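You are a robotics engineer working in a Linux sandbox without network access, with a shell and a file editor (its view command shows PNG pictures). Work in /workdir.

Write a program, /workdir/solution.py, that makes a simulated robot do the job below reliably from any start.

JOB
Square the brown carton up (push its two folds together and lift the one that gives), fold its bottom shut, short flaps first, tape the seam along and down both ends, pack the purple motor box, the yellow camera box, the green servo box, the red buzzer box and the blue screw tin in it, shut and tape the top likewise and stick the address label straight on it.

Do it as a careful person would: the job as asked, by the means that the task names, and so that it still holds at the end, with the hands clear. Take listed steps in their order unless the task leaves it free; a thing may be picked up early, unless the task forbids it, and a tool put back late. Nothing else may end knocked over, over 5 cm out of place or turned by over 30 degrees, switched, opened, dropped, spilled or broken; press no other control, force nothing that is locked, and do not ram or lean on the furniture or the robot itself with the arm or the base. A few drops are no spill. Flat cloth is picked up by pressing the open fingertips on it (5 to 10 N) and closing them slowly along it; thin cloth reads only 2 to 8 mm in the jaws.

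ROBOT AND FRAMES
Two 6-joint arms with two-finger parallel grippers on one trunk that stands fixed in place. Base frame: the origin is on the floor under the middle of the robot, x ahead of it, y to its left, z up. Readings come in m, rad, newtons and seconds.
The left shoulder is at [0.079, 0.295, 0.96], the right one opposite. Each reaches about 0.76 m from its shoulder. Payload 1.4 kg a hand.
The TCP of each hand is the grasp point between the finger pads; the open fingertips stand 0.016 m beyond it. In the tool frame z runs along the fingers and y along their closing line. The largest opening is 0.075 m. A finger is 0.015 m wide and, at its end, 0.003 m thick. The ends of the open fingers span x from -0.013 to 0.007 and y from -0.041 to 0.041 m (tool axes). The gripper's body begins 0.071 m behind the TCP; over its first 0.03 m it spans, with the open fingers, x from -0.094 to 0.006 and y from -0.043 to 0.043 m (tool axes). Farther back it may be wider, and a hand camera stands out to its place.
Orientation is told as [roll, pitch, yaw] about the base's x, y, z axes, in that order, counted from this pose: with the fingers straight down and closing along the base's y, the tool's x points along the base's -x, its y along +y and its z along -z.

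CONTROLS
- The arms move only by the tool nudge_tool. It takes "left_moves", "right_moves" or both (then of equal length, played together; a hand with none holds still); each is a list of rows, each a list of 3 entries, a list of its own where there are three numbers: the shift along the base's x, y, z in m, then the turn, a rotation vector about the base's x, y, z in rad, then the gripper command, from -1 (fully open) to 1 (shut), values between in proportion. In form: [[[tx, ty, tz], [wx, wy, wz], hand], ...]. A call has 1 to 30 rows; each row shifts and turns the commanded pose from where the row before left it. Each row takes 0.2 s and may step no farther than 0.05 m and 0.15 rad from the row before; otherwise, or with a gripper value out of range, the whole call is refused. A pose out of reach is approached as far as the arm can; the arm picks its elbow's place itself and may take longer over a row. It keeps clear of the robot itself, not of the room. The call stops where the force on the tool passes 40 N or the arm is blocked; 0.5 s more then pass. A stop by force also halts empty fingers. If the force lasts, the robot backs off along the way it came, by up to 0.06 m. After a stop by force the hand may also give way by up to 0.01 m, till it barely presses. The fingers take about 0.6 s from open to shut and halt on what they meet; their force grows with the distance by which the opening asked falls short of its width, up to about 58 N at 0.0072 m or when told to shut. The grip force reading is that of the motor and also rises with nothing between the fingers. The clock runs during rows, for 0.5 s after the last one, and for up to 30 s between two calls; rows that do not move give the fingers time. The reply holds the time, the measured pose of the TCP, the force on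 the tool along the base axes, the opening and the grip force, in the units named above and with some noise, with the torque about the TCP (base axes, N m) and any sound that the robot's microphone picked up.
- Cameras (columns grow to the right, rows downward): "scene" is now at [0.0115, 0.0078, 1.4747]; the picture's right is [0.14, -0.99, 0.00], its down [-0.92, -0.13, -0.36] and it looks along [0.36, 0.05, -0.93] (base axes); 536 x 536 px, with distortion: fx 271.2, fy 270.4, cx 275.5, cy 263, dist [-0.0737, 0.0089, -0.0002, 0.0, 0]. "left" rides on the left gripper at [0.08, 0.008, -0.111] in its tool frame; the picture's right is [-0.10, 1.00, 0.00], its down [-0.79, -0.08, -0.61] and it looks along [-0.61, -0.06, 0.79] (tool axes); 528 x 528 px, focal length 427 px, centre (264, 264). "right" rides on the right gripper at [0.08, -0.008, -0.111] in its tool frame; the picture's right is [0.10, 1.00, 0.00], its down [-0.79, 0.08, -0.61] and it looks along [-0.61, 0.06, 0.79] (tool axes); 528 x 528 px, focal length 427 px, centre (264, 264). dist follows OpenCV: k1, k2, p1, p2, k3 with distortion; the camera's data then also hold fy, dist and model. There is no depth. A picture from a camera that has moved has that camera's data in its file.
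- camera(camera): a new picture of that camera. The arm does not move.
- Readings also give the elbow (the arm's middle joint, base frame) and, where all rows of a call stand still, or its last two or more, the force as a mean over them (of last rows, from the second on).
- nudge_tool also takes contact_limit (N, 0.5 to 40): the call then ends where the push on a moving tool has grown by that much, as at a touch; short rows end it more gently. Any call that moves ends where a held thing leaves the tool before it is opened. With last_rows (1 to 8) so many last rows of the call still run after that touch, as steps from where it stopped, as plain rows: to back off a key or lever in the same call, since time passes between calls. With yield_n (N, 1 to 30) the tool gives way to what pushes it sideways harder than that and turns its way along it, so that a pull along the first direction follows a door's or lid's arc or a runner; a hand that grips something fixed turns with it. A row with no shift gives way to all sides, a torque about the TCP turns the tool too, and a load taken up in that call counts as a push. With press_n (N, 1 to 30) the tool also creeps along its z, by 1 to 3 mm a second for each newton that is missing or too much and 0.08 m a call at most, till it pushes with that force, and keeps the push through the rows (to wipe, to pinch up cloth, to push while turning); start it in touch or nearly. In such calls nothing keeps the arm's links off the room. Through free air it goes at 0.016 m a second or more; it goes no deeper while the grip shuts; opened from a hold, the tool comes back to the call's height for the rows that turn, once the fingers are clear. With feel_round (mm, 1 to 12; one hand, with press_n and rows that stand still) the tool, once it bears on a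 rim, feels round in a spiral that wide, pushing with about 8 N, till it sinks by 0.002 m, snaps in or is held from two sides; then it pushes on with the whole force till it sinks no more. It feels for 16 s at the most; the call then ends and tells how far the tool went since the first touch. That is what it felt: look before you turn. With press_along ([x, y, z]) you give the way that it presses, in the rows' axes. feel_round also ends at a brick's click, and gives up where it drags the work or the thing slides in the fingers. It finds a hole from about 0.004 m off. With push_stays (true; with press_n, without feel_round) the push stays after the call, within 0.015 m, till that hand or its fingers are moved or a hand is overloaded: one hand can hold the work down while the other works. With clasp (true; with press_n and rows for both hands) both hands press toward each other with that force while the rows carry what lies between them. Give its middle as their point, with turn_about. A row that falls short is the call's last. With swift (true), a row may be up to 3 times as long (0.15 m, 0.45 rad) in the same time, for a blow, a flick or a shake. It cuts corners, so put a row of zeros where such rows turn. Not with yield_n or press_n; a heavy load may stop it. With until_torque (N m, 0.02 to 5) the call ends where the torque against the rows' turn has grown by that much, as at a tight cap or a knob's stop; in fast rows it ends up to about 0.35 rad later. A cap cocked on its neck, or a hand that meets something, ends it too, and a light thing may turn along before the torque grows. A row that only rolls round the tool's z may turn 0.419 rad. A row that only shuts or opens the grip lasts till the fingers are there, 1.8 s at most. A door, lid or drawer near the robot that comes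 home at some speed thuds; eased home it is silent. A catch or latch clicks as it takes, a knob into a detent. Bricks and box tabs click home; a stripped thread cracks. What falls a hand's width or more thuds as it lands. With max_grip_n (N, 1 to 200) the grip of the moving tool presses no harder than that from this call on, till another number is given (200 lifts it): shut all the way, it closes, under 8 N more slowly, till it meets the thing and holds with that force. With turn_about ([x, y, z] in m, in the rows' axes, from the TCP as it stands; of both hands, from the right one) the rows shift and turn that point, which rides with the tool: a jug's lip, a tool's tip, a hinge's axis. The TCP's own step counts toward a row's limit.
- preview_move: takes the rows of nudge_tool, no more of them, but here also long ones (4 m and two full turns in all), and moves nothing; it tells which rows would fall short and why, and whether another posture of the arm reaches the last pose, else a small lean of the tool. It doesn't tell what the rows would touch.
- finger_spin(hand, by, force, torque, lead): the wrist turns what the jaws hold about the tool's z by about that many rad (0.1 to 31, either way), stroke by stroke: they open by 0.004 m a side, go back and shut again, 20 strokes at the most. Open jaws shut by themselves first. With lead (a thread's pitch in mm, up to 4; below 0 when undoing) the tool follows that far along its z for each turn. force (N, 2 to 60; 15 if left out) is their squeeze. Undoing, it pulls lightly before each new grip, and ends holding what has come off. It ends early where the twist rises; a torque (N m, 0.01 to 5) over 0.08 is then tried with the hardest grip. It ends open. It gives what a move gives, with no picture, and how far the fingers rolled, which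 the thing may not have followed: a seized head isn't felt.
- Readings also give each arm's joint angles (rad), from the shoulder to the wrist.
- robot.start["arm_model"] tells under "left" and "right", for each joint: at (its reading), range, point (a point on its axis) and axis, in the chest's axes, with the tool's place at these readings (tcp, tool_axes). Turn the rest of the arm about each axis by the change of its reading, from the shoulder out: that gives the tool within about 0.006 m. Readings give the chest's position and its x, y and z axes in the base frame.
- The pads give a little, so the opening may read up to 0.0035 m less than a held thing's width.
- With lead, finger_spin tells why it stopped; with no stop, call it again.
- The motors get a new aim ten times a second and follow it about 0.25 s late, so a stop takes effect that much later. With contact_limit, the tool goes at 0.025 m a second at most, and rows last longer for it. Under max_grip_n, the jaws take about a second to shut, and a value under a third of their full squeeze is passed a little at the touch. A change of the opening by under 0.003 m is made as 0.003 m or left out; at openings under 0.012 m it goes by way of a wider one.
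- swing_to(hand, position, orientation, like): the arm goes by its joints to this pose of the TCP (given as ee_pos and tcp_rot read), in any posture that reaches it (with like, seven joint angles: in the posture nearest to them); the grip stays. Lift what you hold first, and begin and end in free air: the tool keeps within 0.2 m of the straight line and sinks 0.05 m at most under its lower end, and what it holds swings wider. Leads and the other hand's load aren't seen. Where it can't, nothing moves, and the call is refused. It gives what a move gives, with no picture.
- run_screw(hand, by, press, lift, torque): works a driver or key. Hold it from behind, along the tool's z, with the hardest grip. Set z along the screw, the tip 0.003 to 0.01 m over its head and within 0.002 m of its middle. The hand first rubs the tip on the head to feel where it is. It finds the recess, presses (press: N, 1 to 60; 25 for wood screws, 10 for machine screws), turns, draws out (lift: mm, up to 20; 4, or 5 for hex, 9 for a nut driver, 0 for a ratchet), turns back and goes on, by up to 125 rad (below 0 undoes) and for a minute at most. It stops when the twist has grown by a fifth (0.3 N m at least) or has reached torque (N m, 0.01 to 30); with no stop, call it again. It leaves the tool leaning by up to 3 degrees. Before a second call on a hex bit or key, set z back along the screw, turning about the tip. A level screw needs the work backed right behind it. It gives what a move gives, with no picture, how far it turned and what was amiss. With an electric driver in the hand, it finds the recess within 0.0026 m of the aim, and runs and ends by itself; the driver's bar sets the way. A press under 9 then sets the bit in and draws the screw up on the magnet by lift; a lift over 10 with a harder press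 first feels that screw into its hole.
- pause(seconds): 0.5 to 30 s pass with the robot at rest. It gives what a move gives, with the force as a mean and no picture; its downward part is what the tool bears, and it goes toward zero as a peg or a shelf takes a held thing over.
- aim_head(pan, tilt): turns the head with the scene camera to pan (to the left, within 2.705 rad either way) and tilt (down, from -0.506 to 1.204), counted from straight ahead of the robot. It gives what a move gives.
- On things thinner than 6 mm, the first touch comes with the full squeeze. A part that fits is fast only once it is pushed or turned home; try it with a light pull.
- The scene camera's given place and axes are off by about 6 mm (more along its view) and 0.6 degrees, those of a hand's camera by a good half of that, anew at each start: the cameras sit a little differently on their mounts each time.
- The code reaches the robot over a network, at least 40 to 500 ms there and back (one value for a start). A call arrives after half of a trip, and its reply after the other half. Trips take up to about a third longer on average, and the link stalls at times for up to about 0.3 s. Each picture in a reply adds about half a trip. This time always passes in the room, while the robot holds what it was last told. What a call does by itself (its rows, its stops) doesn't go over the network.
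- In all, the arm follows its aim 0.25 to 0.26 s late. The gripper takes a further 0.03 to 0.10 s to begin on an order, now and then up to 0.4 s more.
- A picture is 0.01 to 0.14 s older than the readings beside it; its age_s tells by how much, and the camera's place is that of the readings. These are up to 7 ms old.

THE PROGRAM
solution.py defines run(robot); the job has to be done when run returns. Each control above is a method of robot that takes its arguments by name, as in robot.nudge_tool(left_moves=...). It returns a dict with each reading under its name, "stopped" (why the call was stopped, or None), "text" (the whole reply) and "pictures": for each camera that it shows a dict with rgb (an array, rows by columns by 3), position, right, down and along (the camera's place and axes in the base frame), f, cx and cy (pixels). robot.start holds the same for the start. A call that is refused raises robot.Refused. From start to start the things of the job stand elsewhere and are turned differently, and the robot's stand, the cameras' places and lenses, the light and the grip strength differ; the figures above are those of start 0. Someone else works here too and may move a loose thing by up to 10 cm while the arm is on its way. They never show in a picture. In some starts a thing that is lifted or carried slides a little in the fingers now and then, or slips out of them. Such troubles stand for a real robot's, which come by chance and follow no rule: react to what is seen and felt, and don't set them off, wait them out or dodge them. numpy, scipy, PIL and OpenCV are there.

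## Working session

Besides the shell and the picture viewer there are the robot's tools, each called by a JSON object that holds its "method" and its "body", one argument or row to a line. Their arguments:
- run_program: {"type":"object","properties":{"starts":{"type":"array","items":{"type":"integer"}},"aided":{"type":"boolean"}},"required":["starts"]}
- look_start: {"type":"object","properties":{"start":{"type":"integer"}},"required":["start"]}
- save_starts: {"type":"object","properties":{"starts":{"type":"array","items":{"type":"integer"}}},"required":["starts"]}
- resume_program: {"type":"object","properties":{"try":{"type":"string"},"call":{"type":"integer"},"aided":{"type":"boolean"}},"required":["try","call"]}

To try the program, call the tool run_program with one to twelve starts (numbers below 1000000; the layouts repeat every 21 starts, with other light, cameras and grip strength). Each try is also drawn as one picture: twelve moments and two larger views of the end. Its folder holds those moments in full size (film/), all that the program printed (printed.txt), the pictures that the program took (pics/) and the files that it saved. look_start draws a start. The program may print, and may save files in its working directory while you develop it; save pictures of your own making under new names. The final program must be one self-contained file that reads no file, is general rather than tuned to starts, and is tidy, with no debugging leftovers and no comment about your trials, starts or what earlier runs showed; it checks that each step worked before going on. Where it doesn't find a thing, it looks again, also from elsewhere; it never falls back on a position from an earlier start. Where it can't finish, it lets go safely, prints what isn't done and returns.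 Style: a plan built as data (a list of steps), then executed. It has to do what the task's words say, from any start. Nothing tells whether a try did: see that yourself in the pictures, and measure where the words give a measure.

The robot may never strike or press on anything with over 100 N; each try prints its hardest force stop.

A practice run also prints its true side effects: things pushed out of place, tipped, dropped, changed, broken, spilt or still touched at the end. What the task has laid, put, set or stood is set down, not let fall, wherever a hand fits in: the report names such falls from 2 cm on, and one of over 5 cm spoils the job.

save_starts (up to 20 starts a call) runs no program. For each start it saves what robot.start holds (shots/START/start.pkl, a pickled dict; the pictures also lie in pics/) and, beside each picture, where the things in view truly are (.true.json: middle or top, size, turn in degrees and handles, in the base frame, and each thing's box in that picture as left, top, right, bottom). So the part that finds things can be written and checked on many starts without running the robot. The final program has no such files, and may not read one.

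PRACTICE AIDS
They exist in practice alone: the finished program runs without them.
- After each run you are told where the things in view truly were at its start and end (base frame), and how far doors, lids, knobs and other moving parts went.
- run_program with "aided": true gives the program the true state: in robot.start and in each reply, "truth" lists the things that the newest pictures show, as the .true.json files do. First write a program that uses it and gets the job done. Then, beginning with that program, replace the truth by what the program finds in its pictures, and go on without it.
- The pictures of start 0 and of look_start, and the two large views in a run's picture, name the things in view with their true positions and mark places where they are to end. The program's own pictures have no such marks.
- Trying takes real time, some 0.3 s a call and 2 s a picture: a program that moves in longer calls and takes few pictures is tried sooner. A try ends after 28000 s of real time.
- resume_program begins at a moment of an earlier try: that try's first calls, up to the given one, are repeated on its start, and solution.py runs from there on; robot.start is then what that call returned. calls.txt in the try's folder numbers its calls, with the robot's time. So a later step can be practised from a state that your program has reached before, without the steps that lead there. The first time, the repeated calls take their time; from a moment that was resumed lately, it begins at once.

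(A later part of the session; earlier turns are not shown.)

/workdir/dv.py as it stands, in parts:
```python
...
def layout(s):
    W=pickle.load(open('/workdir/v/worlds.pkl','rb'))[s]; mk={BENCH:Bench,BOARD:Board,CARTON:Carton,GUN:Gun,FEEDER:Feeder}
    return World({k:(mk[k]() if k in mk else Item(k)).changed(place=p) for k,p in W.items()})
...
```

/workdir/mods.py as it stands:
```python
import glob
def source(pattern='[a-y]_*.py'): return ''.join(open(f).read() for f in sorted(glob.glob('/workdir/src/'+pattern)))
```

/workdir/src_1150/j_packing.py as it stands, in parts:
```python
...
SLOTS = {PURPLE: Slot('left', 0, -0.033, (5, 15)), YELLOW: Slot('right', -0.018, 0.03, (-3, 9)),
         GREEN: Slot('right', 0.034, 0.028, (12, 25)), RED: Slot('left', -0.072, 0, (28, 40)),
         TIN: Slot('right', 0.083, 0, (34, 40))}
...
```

```bash
cd /workdir; cat src/g_cell.py; cat t76.py; cat t77.py; cat t78.py
```

```text
# ---------------------------------------------------------------------------------------------------------------------
# The work cell: choosing poses, travelling and looking
# ---------------------------------------------------------------------------------------------------------------------

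Choice = namedtuple('Choice', 'score hand index way blockers swept')
NO_LOAD = np.zeros((0, 4))
HEAD_TILT = 1.0
PARKED = {hand: (vec(0.33, 0.42 * side, 1.05), about(Y, -25) @ DOWN) for hand, side in SIDE.items()}


class InTheWay(Trouble):
    """Some of the things to be packed stand where a move needs room."""

    def __init__(self, names, swept):
        super().__init__('no room because of the ' + ' and the '.join(names))
        self.names, self.swept = names, swept


class Moved(Trouble):
    """A thing is no longer where the move was planned for."""


def best_of(*choices):
    """The best of some choices, provided that it is possible and nothing stands in its way."""
    best = max(choices, key=lambda choice: choice.score)
    require(best.way, 'no pose of the hand has the reach and the room')
    if best.blockers:
        raise InTheWay(best.blockers, best.swept)
    return best


class Cell:
    def __init__(self, robot):
        self.rig, self.world = Rig(robot), World()
        self.load = dict.fromkeys(SIDE, NO_LOAD)        # balls of what each hand carries, in its tool frame
        self.padding = 0.025                            # added to the hands until the arms are calibrated
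        self.held = {}                                  # the thing to be packed that a hand carries
        self.grip = self.gun_home = self.gun_rest = None
        self.outcomes = []                              # states that the carton may be in, the likeliest first
        self.lost = set()                               # things that are not where they were last seen
        self.doubted = np.zeros(2)                      # where a last look has failed to show a thing
        self.stuck = set()                              # things that could not be set aside

    @property
    def carton(self):
        return self.world[CARTON]

    def expect(self, name, **changes):
        self.world.things[name] = self.world[name].changed(**changes)
        if 'place' in changes:
            self.stuck.clear()

    def hand(self, hand, width=None):
        fingers = hand_balls(self.rig.width[hand] if width is None else width)
        return np.vstack([fingers, self.load[hand]]) + vec(0, 0, 0, self.padding)

    def arm_balls(self, hand):
        return self.rig.arms[hand].balls(self.rig.joints(hand), self.hand(hand))

    def items(self, *left_out):
        """The things that can be set aside."""
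        return [name for name in self.world.things if name in SIZES and name not in (*left_out, *self.stuck)]

    def choose(self, hand, poses, width, cost=0.0, skip=(), extra=(), other=None, room=0.012):
        """Picks from poses (options by waypoints) the option with the most reach and room and the least cost.
        skip names things that may be touched; extra boxes and the other arm's balls may not."""
        arm, items = self.rig.arms[hand], self.items(*skip)
        balls = hand_balls(self.rig.width[hand] if width is None else width) + vec(0, 0, 0, self.padding)
        p, R = poses[0], np.broadcast_to(poses[1], poses[0].shape + (3,))
        q = arm.joints(p, R)
        margin = arm.margin(q).min(1)
        hope = np.where(margin > 0.03, np.minimum(margin, 0.25) - np.ravel(cost), -np.inf)
        boxes = [self.world[name].boxes()[0] for name in items] + self.world.boxes(*skip, *items) + list(extra)
        score, index, order = -np.inf, None, np.argsort(-hope)
        for some in np.split(order, range(30, len(order), 30)):
            if not len(some := some[hope[some] > score]):
                break
            gaps = arm.gaps(q[some], balls, boxes, other).min(1)
            blocked = gaps[:, :len(items)] < 0.003
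            tightest = np.minimum(np.where(blocked, 1, gaps[:, :len(items)]).min(1, initial=room),
                                  gaps[:, len(items):].min(1))
            scores = np.where(tightest > 0.001, hope[some] - 0.3 * (1 - tightest / room) - blocked.sum(1), -np.inf)
            if scores.max() > score:
                score, index, blockers = scores.max(), some[scores.argmax()], blocked[scores.argmax()]
        if index is None:
            return Choice(score, hand, None, [], [], None)
        return Choice(score, hand, index, list(zip(p[index], R[index])), list(itertools.compress(items, blockers)),
                      joined(arm.balls(q[index], balls)))

    def need_room(self, *ball_sets):
        """Makes sure that no thing that can be set aside stands within some sets of balls."""
        balls = joined(*ball_sets)
        if names := [name for name in self.items() if box_gaps(*balls, self.world[name].boxes()).min() < 0]:
            raise InTheWay(names, balls)

    def way_to(self, hand, pose, width):
        """Waypoints that lead a hand to a pose through free air."""
        rig, arm = self.rig, self.rig.arms[hand]
        width = rig.width[hand] if width is None else width
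        start, goal = arm.joints(*rig.aim[hand]), arm.joints(*pose[:2])
        require(arm.margin(goal) > -0.03, 'a pose is out of reach')
        path = arm.route(start if arm.margin(start) > -0.2 else rig.joints(hand), goal,
                         self.hand(hand, max(width, rig.width[hand])), self.world.boxes(), self.arm_balls(OTHER[hand]))
        return [pose + (width,) for pose in arm.poses_along(path, 0.025 if len(self.load[hand]) else 0.038)]

    def travel(self, hand, pose, width=None):
        self.rig.go({hand: self.way_to(hand, pose, width)}, step=0.04, hold=1)

    def travel_both(self, poses, widths=(None, None)):
        """Moves the hands together where they keep apart that way, else one after the other."""
        ways = {hand: self.way_to(hand, pose, width) for (hand, pose), width in zip(poses.items(), widths)}
        rows, balls = np.arange(max(map(len, ways.values()))), []
        for hand, way in ways.items():
            arm, (p, R, _) = self.rig.arms[hand], map(np.array, zip(*way))
            balls += arm.balls(arm.joints(p, R)[np.minimum(rows, len(way) - 1)], self.hand(hand, OPEN))
        apart = ball_gap(*balls)
        if apart.min() > min(0.07, apart[0] - 0.005, apart[-1] - 0.005) > 0.02:
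            self.rig.go(ways, step=0.04, hold=1)
        else:
            for (hand, pose), width in zip(poses.items(), widths):
                self.travel(hand, pose, width)

    def park(self, *hands):
        """Takes hands out of the way and out of the head's view."""
        poses = {hand: PARKED[hand] for hand in hands or SIDE if not self.parked(hand)}
        if len(poses) == 2:
            self.travel_both(poses)
        elif poses:
            self.travel(*next(iter(poses.items())))
        for hand in poses:
            if not len(self.load[hand]) and self.rig.off_course(hand):
                self.rig.take_over(hand)

    def parked(self, hand):
        return norm(self.rig.aim[hand][0] - PARKED[hand][0]) < 0.03

    def pictures(self, *cameras):
        pictures = [self.rig.picture(camera) for camera in cameras]
        for picture, hand in itertools.product(pictures, SIDE):
            p, R = self.rig.pose(hand)
            for ball in self.load[hand]:
                picture.hide((p + R @ ball[:3])[None], ball[3:] + 0.005)
        return pictures

    def view(self, hand, target, direction, distance):
        """A picture of a point from the hand's camera, taken from about a direction and distance."""
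        rng, (spot, axes), arm = np.random.default_rng(0), self.rig.eye[hand], self.rig.arms[hand]
        along = unit(unit(direction) + rng.normal(0, 0.3, (3000, 3)) * rng.random((3000, 1)))
        far = distance * np.exp(rng.normal(0, 0.12, 3000))
        R = tool(along, rng.normal(size=(3000, 3))) @ about(X, -12) @ axes.T
        p, R = at(target - times(far, along), R, spot)
        cost = (np.arccos(np.minimum(along @ unit(direction), 1)) + np.abs(np.log(far / distance))
                + 0.4 * np.nan_to_num(norm((arm.joints(p, R) - self.rig.joints(hand)) * JOINT_LEVER)))
        choice = self.choose(hand, (p[:, None], R[:, None]), None, cost, other=self.arm_balls(OTHER[hand]), room=0.05)
        require(choice.way and not choice.blockers, 'the hand finds no place to look from')
        self.travel(hand, choice.way[0])
        return self.pictures(hand)[0]

    def other_views(self):
        """Pictures of the table from ever other places."""
        self.park()
        yield self.pictures('scene')
        for pan in (0.3, -0.3):
            self.rig.call('aim_head', pan=pan, tilt=HEAD_TILT + 0.1)
            pictures = self.pictures('scene')
            self.rig.call('aim_head', pan=0, tilt=HEAD_TILT)
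            yield pictures
        for y, hand in itertools.product((0.27, 0.08), SIDE):
            picture = self.view(hand, vec(0.5, y * SIDE[hand], TABLE), leaning(X, 15), 0.36)
            self.park(hand)
            yield [picture]

    def search(self, name, pictures):
        if found := self.world.search(name, self.world[name], pictures):
            self.world.things[name] = found
            self.lost.discard(name)

    def look(self, *names):
        """Looks at the table afresh. The named things are searched for until they are found."""
        self.park()
        pictures = self.pictures('scene')
        if self.outcomes or self.carton.lying:
            self.world.things[CARTON] = self.world.likeliest(self.outcomes or [self.carton], pictures)
            self.outcomes = []
        for name in [name for name in self.world.things if name not in (BENCH, BOARD)]:
            thing, result = self.world.refine(name, self.world[name], pictures)
            if result.seen > 0.35 and result.match > GOOD_MATCH:
                self.world.things[name] = thing
                self.lost.discard(name)
            elif result.seen > 0.35 or name in self.lost:
                self.lost.add(name)
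                self.search(name, pictures)
        views = self.other_views()
        while lost := sorted(self.lost & set(names)):
            require(pictures := next(views, None), f'the {lost[0]} is nowhere to be seen')
            for name in lost:
                self.search(name, pictures)
        self.park()

    def confirm(self, name, way, *cameras):
        """A last look before the hand closes in. Returns the waypoints, shifted along with the thing."""
        before, pictures = self.world[name], self.pictures(*cameras)
        after, result = self.world.refine(name, before, pictures)
        if result.seen < 0.25:
            return way
        if result.match < GOOD_MATCH:
            singly = [self.world.refine(name, before, [picture]) for picture in pictures]
            after, result = max(singly, key=lambda pair: pair[1].match * (pair[1].seen > 0.25))
        if result.match < GOOD_MATCH:
            if norm(before.place[:2] - self.doubted) < 0.008:
                return way                              # it has been found there again from elsewhere
            self.doubted = before.place[:2].copy()
            self.lost.add(name)
            self.search(name, pictures)
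            raise Moved(f'the {name} is not where it was')
        if getattr(before, 'round', False):
            after.place[2] = before.place[2]
        self.world.things[name] = after
        if norm(after.place[:2] - before.place[:2]) > 0.012:
            raise Moved(f'the {name} has been shifted')
        (p0, R0), (p1, R1) = before.pose(), after.pose()
        return [(p1 + R1 @ R0.T @ (pose[0] - p0), R1 @ R0.T @ pose[1]) + tuple(pose[2:]) for pose in way]

    def approach_carton(self, ways, widths, *cameras):
        """Brings both hands to their first waypoints and has a last look. Returns the corrected waypoints."""
        self.travel_both({hand: way[0] for hand, way in ways.items()}, widths)
        both = iter(self.confirm(CARTON, sum(ways.values(), []), 'scene', *cameras))
        return {hand: [next(both) for _ in way] for hand, way in ways.items()}

    def measure_carton(self, pictures, place=1.0, skew=0.0, flaps=0.0):
        """Takes over the carton's place and shape from pictures, if they fit. Returns how well they do."""
        carton, result = self.world.reshape(self.carton, pictures, place, skew, flaps)
        if result.match > GOOD_MATCH:
            self.world.things[CARTON] = carton
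        return result.match

    def see_carton(self, place=2.0, skew=0.0, flaps=0.0):
        """Parks the arms and measures the carton, which has to be in about the expected state."""
        self.park()
        pictures = self.pictures('scene')
        if self.measure_carton(pictures, place, skew, flaps) <= GOOD_MATCH:
            self.look(CARTON)
            require(self.measure_carton(pictures, place, skew, flaps) > GOOD_MATCH, 'the carton is not as expected')
        return pictures[0]

    def flap_pair(self):
        """The indices of the flaps to the left and right."""
        return [self.carton.side(Y * SIDE[hand])[0] for hand in SIDE]

    def see_flap_pair(self):
        """Measures the carton and returns the angles of the flaps to its left and right, whatever they are."""
        picture = self.see_carton(skew=3, flaps=4)
        for side in self.flap_pair():
            angles = np.arange(-60, 141, 6)
            merits = [agreement(self.carton.with_flap(side, angle).solids(), picture) for angle in angles]
            self.carton.flaps[1, side] = angles[np.argmax(merits - np.abs(angles - self.carton.flaps[1, side]) / 15)]
        self.measure_carton([picture], 0.5, 2, 4)
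        return self.carton.flaps[1, self.flap_pair()]

    def expect_flap_pair(self, angle):
        self.carton.flaps[1, self.flap_pair()] = angle


def calibration_poses(cell, hand, count):
    """Postures, as different as can be, in which the hand's camera sees much of the things."""
    rng, arm, (spot, axes) = np.random.default_rng(0), cell.rig.arms[hand], cell.rig.eye[hand]
    marks = [thing.pose()[0] for name, thing in cell.world.things.items() if name not in (BENCH, BOARD, CARTON)] * 2
    marks = np.array(marks + [plate.centre for plate in cell.carton.boxes()[6:]])
    p = rng.uniform((0.26, -0.12, 0.87), (0.56, 0.42, 1.02), (30000, 3)) * vec(1, SIDE[hand], 1)
    R = tool(level(rng.normal(0, 0.6, p.shape), -1), rng.normal(size=p.shape))
    rays = marks - (p + R @ spot)[:, None]
    x, y, depth = np.moveaxis(rays @ (R @ axes), 2, 0)
    over_fingers = y < np.where(np.abs(x) < 0.18 * depth, 0.2, -0.15) * depth
    in_view = (np.abs(x) < 0.55 * depth) & (y > -0.55 * depth) & over_fingers
    shown = (in_view & (depth < 0.5) & (unit(rays)[..., 2] < -0.45)).sum(1)
    q = arm.joints(p, R)
    good = np.flatnonzero((arm.margin(q) > 0.15) & (shown >= 5))
    good = good[arm.gaps(q[good], cell.hand(hand, OPEN), cell.world.boxes()).min(1) > 0.035]
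    picks = [good[shown[good].argmax()]]
    while len(picks) < count:
        novelty = norm((q[good, None] - q[picks]) * vec(1, 1, 1, 1, 1, 0.6)).min(1)
        picks.append(good[np.argmax(novelty * np.sqrt(np.minimum(shown[good], 10)))])
    now = cell.rig.joints(hand)
    while picks:
        picks.sort(key=lambda i: -norm((q[i] - now) * JOINT_LEVER))
        now = q[picks.pop()]
        yield arm.pose(now)


def get_ready(cell):
    """Finds all things and calibrates the robot against them."""
    rig = cell.rig
    rig.call('aim_head', pan=0, tilt=HEAD_TILT)
    cell.world = World()
    for pictures in cell.other_views():
        if not (missing := cell.world.survey(pictures)):
            break
    require(not missing, 'not found: ' + ', '.join(missing))
    pictures = cell.pictures('scene')
    for hand in SIDE:
        for pose in calibration_poses(cell, hand, 9):
            with contextlib.suppress(Trouble):          # any posture serves, so one may be left out
                cell.travel(hand, pose, OPEN)
                pictures += cell.pictures(hand)
        cell.park(hand)
    match, count = calibrate(rig, cell.world, pictures)
    require(match > GOOD_MATCH and count >= 6, 'the pictures of the hands do not agree')
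    cell.padding = 0.0
    for name in (BENCH, BOARD):
        cell.world.things[name] = cell.world.refine(name, cell.world[name], pictures[:1])[0]

"""descent clearances per item, pitch, lean"""
from dv import *
import dv
c=Cell(Fake()); c.padding=0
W=layout(4)
def setup(name,pitch,place,skew=87):
    names=list(SLOTS); c.world=World({k:t for k,t in W.things.items() if k in(BENCH,CARTON)})
    for n in names[names.index(name)+1:]: c.world.things[n]=Item(n).changed(place=vec(0.6,0.4,0))
    c.world.things[CARTON]=Carton().changed(lying=False,skew=skew,place=vec(*place),flaps=np.array([[90.]*4,[0,-33,0,-33]]))
    it=Item(name).changed(place=vec(0.4,0,0)); p,R=grasp_poses(it,np.array(90.),np.array(float(pitch)),np.array(0.),np.array(0.))
    ce,ax=it.pose(); h=SLOTS[name].hand
    c.held={h:Held(name,it,it.size[0]-0.002,((ce-p)@R*vec(1,0,1),R.T@ax),None)}
    return Grasp(None,pitch,0)
_ch=Cell.choose; LAST={}
def ch(s,hand,poses,width,cost=0.0,skip=(),extra=(),other=None,room=0.012):
    r=_ch(s,hand,poses,width,cost,skip,extra,other,room); arm=s.rig.arms[hand]; q=arm.joints(*poses)
    G=arm.gaps(q,hand_balls(width),list(extra)).min(1)-0.004; LAST.update(G=G,m=arm.margin(q).min(1),i=r.index); return r
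Cell.choose=ch
for name,slot in SLOTS.items():
    print(name,slot)
    leans=np.r_[np.linspace(*slot.leans,4),slot.leans[0]-5,slot.leans[1]+5,slot.leans[1]+10]
    for pitch in sorted({0,10,20,30,40,50,55}):
        if abs(pitch-np.clip(pitch,*slot.leans))>25: continue
        out=[]
        for place in [(0.44,0.03,90),(0.46,0.05,96),(0.42,0.0,84),(0.47,0.0,84),(0.47,0.06,84),(0.42,0.05,96)]:
            try: plan_descent(c,name,setup(name,pitch,place)); i=LAST['i']; G=LAST['G'][i]*1000; out.append(f"{leans[i//12]:.0f}+{i//2%6*8}{'ab'[i%2]} w{G[:12].min():.0f} i{G[12:].min(initial=99):.0f} m{LAST['m'][i]:.2f}")
            except Trouble: out.append('---')
        print('  ',pitch,' | '.join(out))
exec(open('t76.py').read().split("for name,slot in SLOTS.items():")[0])
XS=np.arange(0.41,0.491,0.01); YS=np.arange(0.08,-0.031,-0.01)
rows={x:[] for x in XS}
for name,slot in list(SLOTS.items()):
    for x in XS:
        r=''
        for y in YS:
            n=0
            for yaw,pitch in((83,slot.leans[0]),(97,slot.leans[1]+15),(90,slot.leans[1])):
                try: plan_descent(c,name,setup(name,pitch,(x,y,yaw))); n+=1
                except Trouble: pass
            r+=' .+#'[n]
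        rows[x].append(r)
print('y from .08 to -.03;',list(SLOTS))
for x in XS[::-1]: print(f'{x:.2f}','|'.join(rows[x]))
"""item places in the carton from the last hand picture of packing"""
from dv import *
import glob,sys
ims=[]
for d in sorted(glob.glob('runs/'+sys.argv[1]+'*')):
    run=d[5:]; c,n,_=ck(run+'/s16'); F=pv.files('/workdir/'+d); L={int(l.split()[0]):l for l in open(d+'/log.txt') if l[0]!=' '}
    calls=[k for k in F if n-8<=k<=n]; 
    P=pics_at(run,calls,c); out=[]
    c.world.things={CARTON:c.carton}
    for name in SLOTS:
        b=slot_box(c.carton,name); it=Item(name); it.height+=0.0055; it.place=level(b.centre,bearing(b.axes[:,0]))
        t,r=c.world.refine(name,it,P); e=(level(t.place)-level(b.centre))@b.axes
        out.append(f"{name[:3]} s{e[1]*1000:+.0f} a{e[0]*1000:+.0f} y{0 if it.round else t.place[2]-it.place[2]:+.0f} m{r.match:.1f}")
    print(run,' | '.join(out)); ims.append(cv2.imread(F[[k for k in calls if 'right' in F[k]][0]]))
sheet(ims,4,300)
```

```bash
cd /workdir; cat src/e_things.py | head -130; python t78.py 105
```

```text
# ---------------------------------------------------------------------------------------------------------------------
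# The things on the table
# ---------------------------------------------------------------------------------------------------------------------

TIN, RED, YELLOW = 'blue screw tin', 'red buzzer box', 'yellow camera box'
GREEN, PURPLE = 'green servo box', 'purple motor box'
SIZES = {TIN: vec(0.043, 0.043, 0.032), RED: vec(0.052, 0.028, 0.026), YELLOW: vec(0.042, 0.042, 0.036),
         GREEN: vec(0.050, 0.030, 0.034), PURPLE: vec(0.045, 0.045, 0.048)}
LABEL = vec(0.114, 0.076, 0.0004)

# The tape gun in its own frame: x to the nose, y to its back, z along the roller.
ROLLER, ROLL = vec(0.143, -0.052, 0), vec(0.036, 0.0085, 0)
GUN_BALLS = np.array([(x, -0.017, 0, 0.019) for x in (-0.14, -0.11, -0.08, -0.05)]
                     + [(*(ROLL + 0.03 * heading(a)), 0.034) for a in range(0, 360, 60)]
                     + [(x, y, z, 0.014) for x, y in ((0.144, -0.053), (0.134, -0.035), (0.11, -0.04))
                        for z in (-0.016, 0.016)])

# The carton in its own frame: x along the seams, z along the walls' height.
LENGTH, WIDTH, FLAP, CARD = 0.22, 0.15, 0.076, 0.003
HALF = vec(0.1135, 0.078, 0.0475)                       # outside, with the flaps shut
LONG_HINGE, SHORT_HINGE = 0.045, 0.042


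class Thing:
    """Something that stands at a place (x, y, yaw), with its middle at some height over the table. It shows from
    above as a patch of its colour and area around its mark; turns are the yaws worth trying on such a patch."""

    height, mark, turns = 0.0, np.zeros(3), (0, 90)
    doubt = vec(0.008, 0.008, 8)

    def __init__(self, place=(0, 0, 0)):
        self.place = np.array(place, float)

    def changed(self, **changes):
        other = copy.deepcopy(self)
        other.__dict__.update(changes)
        return other

    def pose(self):
        return vec(*self.place[:2], TABLE + self.height), yawed(self.place[2])

    def part(self, centre, half):
        p, R = self.pose()
        return Box(p + R @ centre, R, np.array(half))

    def yaws(self, long_side):
        return long_side + np.array(self.turns)

    def solids(self):
        return [block(self.colour, box) for box in self.boxes()]

    def balls(self, radius=0.012):
        """Centres and radii of balls spread over the thing."""
        centres = [box.centre + grid(*(np.linspace(-h, h, 1 + int(h / 0.012)) * (h >= 0.012) for h in box.half)).T
                   @ box.axes.T for box in self.boxes()]
        return np.concatenate(centres), np.full(sum(map(len, centres)), radius)

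    def surroundings(self, radius):
        """Balls over the ground under and around the thing."""
        centres, radii = self.balls(radius)
        return level(centres, TABLE + 0.02), radii

    def credit(self, picture):
        """How well details other than the outline agree with a picture, up to about 1."""
        return 1.0


class Bench(Thing):
    colour, area, height, mark, doubt = 'table', 0.45, -0.04, Z * 0.04, vec(0.015, 0.015, 1)
    half = vec(0.313, 0.45, 0.04)

    def yaws(self, long_side):
        return [0]

    def boxes(self):
        return [self.part(np.zeros(3), self.half)]

    def solids(self):
        return [block(self.colour, self.part(Z * 0.039, self.half - Z * 0.039))]

    def neighbour(self):
        """The space of the things on the next bench."""
        return self.part(vec(0.2, -self.half[1] - 0.3, 0.03), (0.3, 0.24, 0.06))

    def room(self, points):
        """How far points are inside the top's edges."""
        p, R = self.pose()
        return (self.half - np.abs((points - p) @ R))[..., :2].min(-1)


class Board(Thing):
    """The sheet of instructions that leans at the back; its place is the middle of its lower edge."""

    colour, area, mark, doubt = 'white', 0.09, vec(0.07, 0, 0.13), vec(0.02, 0.02, 5)
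    width, length, lean = 0.42, 0.302, 28.6

    def yaws(self, long_side):
        return [-8, 8]

    def boxes(self):
        p, R = self.pose()
        R = R @ about(Y, self.lean)
        return [Box(p + R @ vec(0.002, 0, self.length / 2), R, vec(0.002, self.width / 2, self.length / 2)),
                self.part(vec(0.12, 0, 0.06), vec(0.06, self.width / 2, 0.06))]

    def solids(self):
        return [block('white', self.boxes()[0])]


class Item(Thing):
    turns = (0, 45, 90)

    def __init__(self, name):
        super().__init__()
        self.size, self.round, self.colour = SIZES[name], name == TIN, name.split()[0]
        self.height, self.mark, self.area = self.size[2] / 2, Z * self.size[2] / 4, 1.3 * self.size[0] * self.size[1]

    def boxes(self):
        return [self.part(np.zeros(3), self.size / 2)]

    def solids(self):
        return [drum(self.colour, *self.pose(), self.size[0] / 2, self.size[2])] if self.round else super().solids()


class Feeder(Thing):
    """The label feeder. Its place is that of the label, with x towards the label's free end."""

    colour, area, height, loaded = 'white', LABEL[0] * LABEL[1], 0.0752, True

105_start42 pur s-2 a-1 y-0 m0.4 | yel s-0 a+1 y-0 m0.5 | gre s-6 a-0 y-0 m0.3 | red s-6 a-0 y-0 m0.5 | blu s+4 a+0 y+0 m0.6
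105_start44 pur s+2 a-6 y+18 m0.4 | yel s+4 a+4 y-0 m0.5 | gre s-5 a+2 y-1 m0.4 | red s-5 a+3 y-0 m0.4 | blu s+2 a+3 y+0 m0.7
105_start45 pur s-3 a-0 y+0 m0.5 | yel s+2 a+3 y-0 m0.6 | gre s-6 a-1 y-2 m0.3 | red s-8 a+0 y-2 m0.3 | blu s+2 a+1 y+0 m0.7
105_start47 pur s+2 a-1 y-0 m0.5 | yel s+5 a+2 y-1 m0.6 | gre s-4 a+2 y-3 m0.3 | red s-1 a-5 y-2 m0.2 | blu s+3 a+2 y+0 m0.6
105_start48 pur s+0 a+0 y+0 m0.0 | yel s-3 a+2 y-1 m0.7 | gre s-6 a+2 y+1 m0.5 | red s-5 a+1 y-2 m0.7 | blu s+5 a+2 y+0 m0.7
105_start50 pur s-5 a-0 y+1 m0.4 | yel s+3 a+2 y-0 m0.6 | gre s+4 a+3 y-1 m0.5 | red s-4 a-1 y+0 m0.3 | blu s+4 a+1 y+0 m0.7
105_start67 pur s+3 a-8 y+7 m0.5 | yel s+4 a+2 y-1 m0.6 | gre s-2 a+2 y-1 m0.3 | red s+3 a-3 y-2 m0.2 | blu s+4 a+1 y+0 m0.6
105_start70 pur s-3 a+2 y+1 m0.3 | yel s-2 a+5 y+0 m0.6 | gre s-6 a+0 y-2 m0.3 | red s-5 a+2 y+0 m0.5 | blu s+4 a+2 y+0 m0.6
```

View /workdir/v/a.png

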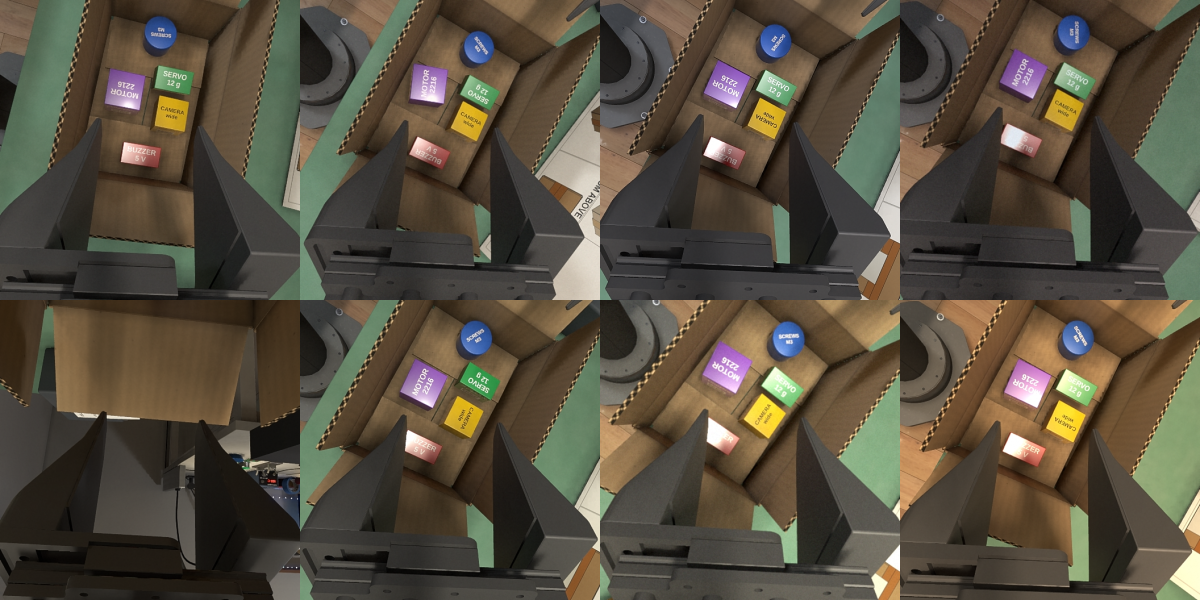

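```bash
cd /workdir; cat dv.py | head -60; cat > t79.py <<'E'
from dv import *
for i in range(21):
    W=layout(i)
    print(i,' | '.join(f"{n[:3]} {W[n].place[0]:.2f} {W[n].place[1]:+.2f} {W[n].place[2]%180:3.0f}" for n in SLOTS))
E
python t79.py; cat dry.py
```

```text
"""dev helpers: exec the modules, load calibration data, draw overlays"""
import mods,pickle,time,os
exec(mods.source(os.environ.get('MODS','[a-y]_*.py')))
np.set_printoptions(precision=4,suppress=True,linewidth=170)
class Fake:
    def __init__(s): s.start=pickle.load(open('/workdir/shots/0/start.pkl','rb'))
def truth_of(D):
    T={}
    for d in D:
        for t in d[3]: T[t['name']]=t
    return T
def true_things(T):
    o={n:vec(*T[n]['centre'][:2],T[n]['yaw']) for n in SIZES if n in T}
    for k,n,d in((CARTON,'brown carton',180),(FEEDER,'address label',-90),(GUN,'red tape gun',0)):
        if n in T: o[k]=vec(*T[n]['centre'][:2],T[n]['yaw']+d)
    return o
def load(s):
    D=pickle.load(open(f'runs/085_start{s}/cal.pkl','rb')); g=Rig(Fake()); P=[]
    for n,d,j,t in D[:-1]:
        p=g.placed(Picture(n,d,j.get(n)))
        for h,a in g.arms.items(): a.hide_in(p,j[h],OPEN)
        P.append(p)
    return g,P,true_things(truth_of(D))
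def errs(w,o,align=False):
    K=[k for k in o if k in w.things]; A=np.array([w[k].place for k in K]); B=np.array([o[k] for k in K]); a=0; t=0
    if align:
        a0,b0=A[:,:2].mean(0),B[:,:2].mean(0); u,v=A[:,:2]-a0,B[:,:2]-b0; a=np.degrees(np.arctan2((u[:,0]*v[:,1]-u[:,1]*v[:,0]).sum(),(u*v).sum())); A=np.c_[u@yawed(a)[:2,:2].T+b0,A[:,2]+a]
    return ' '.join(f"{k.split()[0][:3]} {d[0]*1000:.0f},{d[1]*1000:.0f},{0 if k==TIN else wrap(d[2],360 if k not in SIZES else 180 if k in(RED,GREEN) else 90):.0f}" for k,d in zip(K,A-B))
def draw(solids,pic,crop=None,k=2):
    x,y,w=crop or (0,0,pic.rgb.shape[0]); im=np.clip(cv2.resize(pic.image[y:y+w,x:x+w,::-1]*(0.6+0.4*pic.clear[y:y+w,x:x+w,None]),None,fx=k,fy=k,interpolation=cv2.INTER_CUBIC)*235,0,255).astype(np.uint8).copy(); o=Outline(solids,pic)
    for p,u in zip(o.pixels,o.outer): cv2.circle(im,tuple(int(v) for v in ((p-(x,y)+0.5)*k-0.5).round()),1,(255,0,255) if u else (255,255,0),-1)
    return im
def sheet(ims,cols,size=None):
    if size: ims=[cv2.resize(i,(size,size*i.shape[0]//i.shape[1]),interpolation=cv2.INTER_AREA) for i in ims]
    ims=ims+[ims[0]*0]*(-len(ims)%cols); cv2.imwrite('/workdir/v/a.png',np.vstack([np.hstack(ims[i:i+cols]) for i in range(0,len(ims),cols)]))
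def layout(s):
    W=pickle.load(open('/workdir/v/worlds.pkl','rb'))[s]; mk={BENCH:Bench,BOARD:Board,CARTON:Carton,GUN:Gun,FEEDER:Feeder}
    return World({k:(mk[k]() if k in mk else Item(k)).changed(place=p) for k,p in W.items()})
def topview(w,tag='',marks=(),S=400):
    im=np.full((int(0.66*S),int(1.1*S),3),255,np.uint8); px=lambda P:np.round(np.c_[(0.55-P[:,1])*S,(0.86-P[:,0])*S]).astype(np.int32)
    C={'table':(200,230,200),'card':(120,160,200),'purple':(160,40,140),'yellow':(0,220,220),'green':(0,150,0),'red':(0,0,220),'blue':(220,60,0),'tape':(0,120,220),'white':(190,190,190),'dark':(0,0,0),None:(60,60,60)}
    for t in sorted(w.things.values(),key=lambda t:t.height):
        for so in t.solids(): h=cv2.convexHull(px(so.corners.reshape(-1,3))); cv2.fillConvexPoly(im,h,C[so.colour]); cv2.polylines(im,[h],True,(70,70,70),1)
    for x in(.3,.5,.7):
        for y in(-.3,0,.3): cv2.drawMarker(im,tuple(int(v) for v in px(np.array([[x,y]]))[0]),(255,0,255),0,6)
    for m in marks: cv2.circle(im,tuple(int(v) for v in px(np.array([m]))[0]),3,(0,0,0),-1)
    cv2.putText(im,str(tag),(5,20),0,0.6,(0,0,0),2); return im
import sys
class _L(pickle.Unpickler):
    def find_class(s,m,n): return globals()[n] if n in globals() and isinstance(globals()[n],type) and not m.startswith(('numpy','builtins','scipy','copyreg')) else super().find_class(m,n)
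    def persistent_load(s,i): return None
def ck(name): return _L(open('/workdir/runs/'+name+'.pkl','rb')).load()
import json,pv
def pic_at(run,call,cell):
    f=pv.files('/workdir/runs/'+run)[call]; d=json.load(open(f[:-4]+'.json')); d['rgb']=cv2.imread(f)[...,::-1].copy()
    p=cell.rig.placed(Picture('scene',d,None)); p.balance(); return p
def pics_at(run,calls,cell,opening=0.0):
    """pictures with the arms hidden as far as the hand pictures tell"""
    F=pv.files('/workdir/runs/'+run); P=[]; Q={}
    for c in calls:
0 pur 0.33 +0.27 173 | yel 0.30 -0.03 116 | gre 0.52 -0.18  98 | red 0.36 +0.37 116 | blu 0.39 -0.18 145
1 pur 0.43 +0.39 102 | yel 0.48 -0.18  92 | gre 0.41 -0.19  94 | red 0.46 +0.45   3 | blu 0.61 -0.16  97
2 pur 0.44 +0.33 169 | yel 0.45 -0.15  80 | gre 0.39 -0.25 171 | red 0.42 +0.42  51 | blu 0.52 -0.18  81
3 pur 0.49 +0.27  66 | yel 0.50 -0.23 149 | gre 0.41 -0.20  61 | red 0.50 +0.40   1 | blu 0.62 -0.23   0
4 pur 0.46 +0.34  11 | yel 0.64 -0.20 145 | gre 0.50 -0.20  22 | red 0.37 +0.32  97 | blu 0.63 -0.11 178
5 pur 0.43 +0.32 174 | yel 0.50 -0.20  71 | gre 0.41 -0.15  79 | red 0.52 +0.45  96 | blu 0.60 -0.15  73
6 pur 0.37 +0.34   4 | yel 0.37 -0.19  99 | gre 0.61 -0.19 138 | red 0.36 +0.44   0 | blu 0.51 -0.19 115
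7 pur 0.49 +0.32  66 | yel 0.54 -0.20  83 | gre 0.42 -0.13 157 | red 0.47 +0.45  17 | blu 0.67 -0.15 105
8 pur 0.46 +0.36  60 | yel 0.45 -0.27  13 | gre 0.32 -0.37  95 | red 0.35 +0.34  57 | blu 0.56 -0.26  14
9 pur 0.42 +0.39 128 | yel 0.61 -0.13  23 | gre 0.35 -0.06  24 | red 0.35 +0.48 173 | blu 0.51 -0.14  69
10 pur 0.37 +0.22 149 | yel 0.46 -0.27  50 | gre 0.34 -0.23 152 | red 0.39 +0.33  98 | blu 0.57 -0.30  79
11 pur 0.38 +0.35   0 | yel 0.50 -0.28 173 | gre 0.45 -0.27  87 | red 0.54 +0.29 119 | blu 0.70 -0.18 178
12 pur 0.36 +0.28  56 | yel 0.52 -0.23  94 | gre 0.43 -0.23 136 | red 0.45 +0.29  76 | blu 0.64 -0.19 158
13 pur 0.41 +0.23  80 | yel 0.56 -0.16  36 | gre 0.37 -0.13  28 | red 0.35 +0.36 135 | blu 0.47 -0.14   6
14 pur 0.36 +0.32 102 | yel 0.42 -0.13 119 | gre 0.35 -0.12  81 | red 0.39 +0.41  59 | blu 0.59 -0.13  89
15 pur 0.36 +0.41  66 | yel 0.45 -0.20  78 | gre 0.35 -0.18  53 | red 0.38 +0.30 100 | blu 0.66 -0.15  81
16 pur 0.42 +0.29 125 | yel 0.45 -0.23  90 | gre 0.37 -0.25   1 | red 0.37 +0.36   6 | blu 0.55 -0.23 100
17 pur 0.42 +0.27 107 | yel 0.50 -0.22  62 | gre 0.40 -0.25  71 | red 0.45 +0.37  23 | blu 0.58 -0.21   0
18 pur 0.48 +0.41 102 | yel 0.57 -0.23 104 | gre 0.34 -0.23 136 | red 0.37 +0.30  71 | blu 0.42 -0.22  28
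19 pur 0.32 +0.35  92 | yel 0.48 -0.28  95 | gre 0.31 -0.28 174 | red 0.32 +0.22  66 | blu 0.57 -0.26  94
20 pur 0.39 +0.26  38 | yel 0.48 -0.23  92 | gre 0.42 -0.22  98 | red 0.46 +0.33 178 | blu 0.56 -0.21 126
"""kinematic dry run of the PLAN on the modelled layouts"""
from dv import *
import sys,traceback
V=False
class Dry:
    class Refused(Exception): pass
    def __init__(s):
        s.start=pickle.load(open('/workdir/shots/0/start.pkl','rb')); s.r=dict(s.start); s.r['right_ft_force']=[0,0,0]; s.A={h:Arm(h) for h in SIDE}; s.t=0
        s.P={h:(np.array(s.r[h+'_ee_pos']),Rotation.from_euler('xyz',s.r[h+'_tcp_rot']).as_matrix()@DOWN) for h in SIDE}; s.low=9
    def rep(s,**k):
        for h,(p,R) in s.P.items(): s.r[h+'_ee_pos']=p; s.r[h+'_tcp_rot']=Rotation.from_matrix(R@DOWN).as_euler('xyz'); s.r[h+'_joint angles']=np.insert(s.A[h].joints(p,R),2,0)
        return {**s.r,'stopped':None,'heard':'rip',**k}
    def nudge_tool(s,left_moves=None,right_moves=None,contact_limit=None,**k):
        if contact_limit: return s.rep(stopped='touch')
        s.t+=0.2*len(left_moves or right_moves)+0.7
        for h,M in(('left',left_moves),('right',right_moves)):
            for d,w,gr in M or []:
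                assert norm(d)<=0.05 and norm(w)<=0.15,('row',d,w); p,R=s.P[h]; s.P[h]=p+d,spin(w)@R; m=s.A[h].reach(s.P[h])
                if m<-0.02 : s.low=min(s.low,m)
                if m<-5: raise Trouble('DRY out of reach '+h)
                s.r[h+'_opening']=(1-gr)/2*OPEN if gr<1 else s.shut(h)
        return s.rep()
    def shut(s,h):
        p=s.P[h][0]; c=s.cell
        if h in c.held: return c.held[h].width
        for n in [n for n in c.world.things if n in SIZES]:
            if norm(c.world[n].pose()[0]-p)<0.025: return c.world[n].size[0]
        if h=='right' and(c.grip or GUN in c.world.things and norm(c.world[GUN].pose()[0]-p)<0.08): return HANDLE
        return 0.003
    def pause(s,seconds): s.t+=seconds; return s.rep()
    def aim_head(s,**k): return s.rep()
Cell.pictures=lambda s,*c:[None]
def _look(s,*n):
    s.park()
    if s.outcomes: s.world.things[CARTON]=s.outcomes[0]; s.outcomes=[]
    if NOISE:
        for k,t in s.world.things.items():
            if k not in(BENCH,BOARD): t.place=t.place+RNG.normal(0,1,3)*(0.0007,0.0007,0.4)
Cell.look=_look; NOISE=int(os.environ.get('NOISE',0)); RNG=np.random.default_rng(NOISE)
_ex=Cell.expect
def ex(s,n,**k):
    if NOISE and 'place' in k: k['place']=k['place']+RNG.normal(0,1,3)*(0.005,0.005,2)
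    if NOISE and 'skew' in k and k['skew']<80: k['skew']+=RNG.uniform(-8,3); k['place']=s.carton.place+(0.011,0.01,2)+RNG.normal(0,1,3)*(0.003,0.003,1)
    elif NOISE and 'place' in k and s.carton.lying and s.carton.skew>20: k['skew']=s.carton.skew-RNG.uniform(2,6)
    _ex(s,n,**k)
Cell.expect=ex
Cell.confirm=lambda s,n,w,*c:w
Cell.measure_carton=lambda s,*a,**k:1
Cell.see_flap_pair=lambda s:(s.park(),s.carton.flaps[1,s.flap_pair()])[1]
import dv
dv.measure_grip=lambda *a:None; dv.layers_gape=lambda *a:True
Roller.felt=lambda s,n:0
_rq=dv.require
dv.require=lambda c,m:None if "missed its flap" in m else _rq(c,m)
TAPED=[0]
Carton.tape_shares=lambda s,p:[TAPED[0]]*2
def _after(name,v):
    f=getattr(dv,name)
    def g(*a): f(*a); TAPED[0]=v
    setattr(dv,name,g)
_after('run_tape',1); _after('swing_over',0)
World.refine=lambda s,n,t,p,k=1:(t,Fit(0,1,1))
_rg=Roller.go
def rg(s,*a,**k): m=s.middle; a=list(a); a[4:5]=[min(x,0.01) for x in a[4:5]]; _rg(s,*a,**k); s.middle=m
Roller.go=rg
_in=[False]
def _inc(c,n,p): return n not in c.world.things
dv.in_carton=_inc
_sa=dv.set_aside
def sa(c,n,k=None): p=c.world[n].place; r=_sa(c,n,k); LOG.append(f"{'aside' if r else 'STUCK'} {n.split()[0]} {norm((c.world[n].place-p)[:2]):.2f}"); return r
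dv.set_aside=sa
_pc=dv.push_carton
def pc(c):
    if os.environ.get('NOPUSH') or not _pc(c): return False
    LOG.append('push %.2f,%.2f,%.0f'%tuple(c.carton.place)); PICS.append(topview(c.world,'push')); return True
dv.push_carton=pc; PICS=[]
_sf=dv.slide_carton
def sf(c): _sf(c); LOG.append('slide %.2f,%.2f,%.0f'%tuple(c.carton.place)); PICS.append(topview(c.world,'slide'))
dv.slide_carton=sf
_ch=Cell.choose
def ch(s,hand,poses,width,cost=0.0,skip=(),extra=(),other=None,room=0.012):
    global WHY
    r=_ch(s,hand,poses,width,cost,skip,extra,other,room)
    if not r.way:
        arm=s.rig.arms[hand]; p,R=poses[0],np.broadcast_to(poses[1],poses[0].shape+(3,)); q=arm.joints(p,R); M=arm.margin(q); m=M.min(1); ok=m>0.03; i=m.argmax()
        WHY=f'{hand} m{m.max():.2f}@{M[i].argmin()}/{M.shape[1]} q{q[i,M[i].argmin()].round(2)} n{ok.sum()}/{len(ok)}'
        if ok.any():
            names=['plate','trunk']+[n for n,t in s.world.things.items() if n not in tuple(skip)+tuple(SIZES) for b in t.boxes()]+['neigh']+['extra']*len(extra)+['arm']
            G=arm.gaps(q[ok],hand_balls(s.rig.width[hand] if width is None else width),s.world.boxes(*skip,*SIZES)+list(extra),other); i=G.min((1,2)).argmax(); w,k=np.unravel_index(G[i].argmin(),G[i].shape); WHY+=f' gap {G[i].min():.3f} {names[k]}@{w}'
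    return r
Cell.choose=ch
_bo=dv.best_of
def bo(*C):
    b=max(C,key=lambda c:c.score); f=sys._getframe(1).f_code.co_name
    if not b.way: raise Trouble('no pose in '+f+' '+WHY)
    b=_bo(*C); m=Arm(b.hand).reach((np.array([w[0] for w in b.way]),np.array([w[1] for w in b.way]))).min()
    if m<0.1 or V: LOG.append(f'{f}:{b.hand[0]} m{m:.2f}'+(f' s{b.score:.2f}' if V else ''))
    return b
dv.best_of=bo
class Stop(Exception): pass
def _raise(c): raise Stop()
def dry(s,first=1,last=99):
    global LOG
    TAPED[0]=0; r=Dry(); c=Cell(r); r.cell=c; c.world=layout(s); c.padding=0; ims=[]; out=[]; t0=time.time()
    for i,st in enumerate(PLAN):
        if i<first or i>last: continue
        LOG=[]; r.low=9; _in[0]=False; why=None
        try: why=carry_out(c,st)
        except Stop as e:
            why='@'+'/'.join(f.name+':'+str(f.lineno) for f in traceback.extract_tb(e.__context__.__traceback__)[1:5])
        if LOG or why or r.low<0: out.append(f"[{i}] "+', '.join(LOG)+(f' LOW {r.low:.2f}' if r.low<0 else '')+(' FAIL '+why if why else ''))
        if i in(1,5,8,11,22) or why: ims.append(topview(c.world,f'{s}:{i}'))
        if why: break
    print(s,f'{r.t:.0f}s/{time.time()-t0:.0f}s',' '.join(out),flush=True); return ims,c
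if __name__=='__main__':
    dv.print=lambda *a:LOG.append('<'+str(a[0]).split(': ',1)[-1]+'>'); dv.let_go_safely=_raise; A=[int(a) for a in sys.argv[1:]] or range(21); V=len(A)==1; ims=[]
    for s in A: I=dry(s,1,int(os.environ.get('LAST',99)))[0]; ims+=PICS*V+I if V else I[-1:]
    sheet(ims,4)
```

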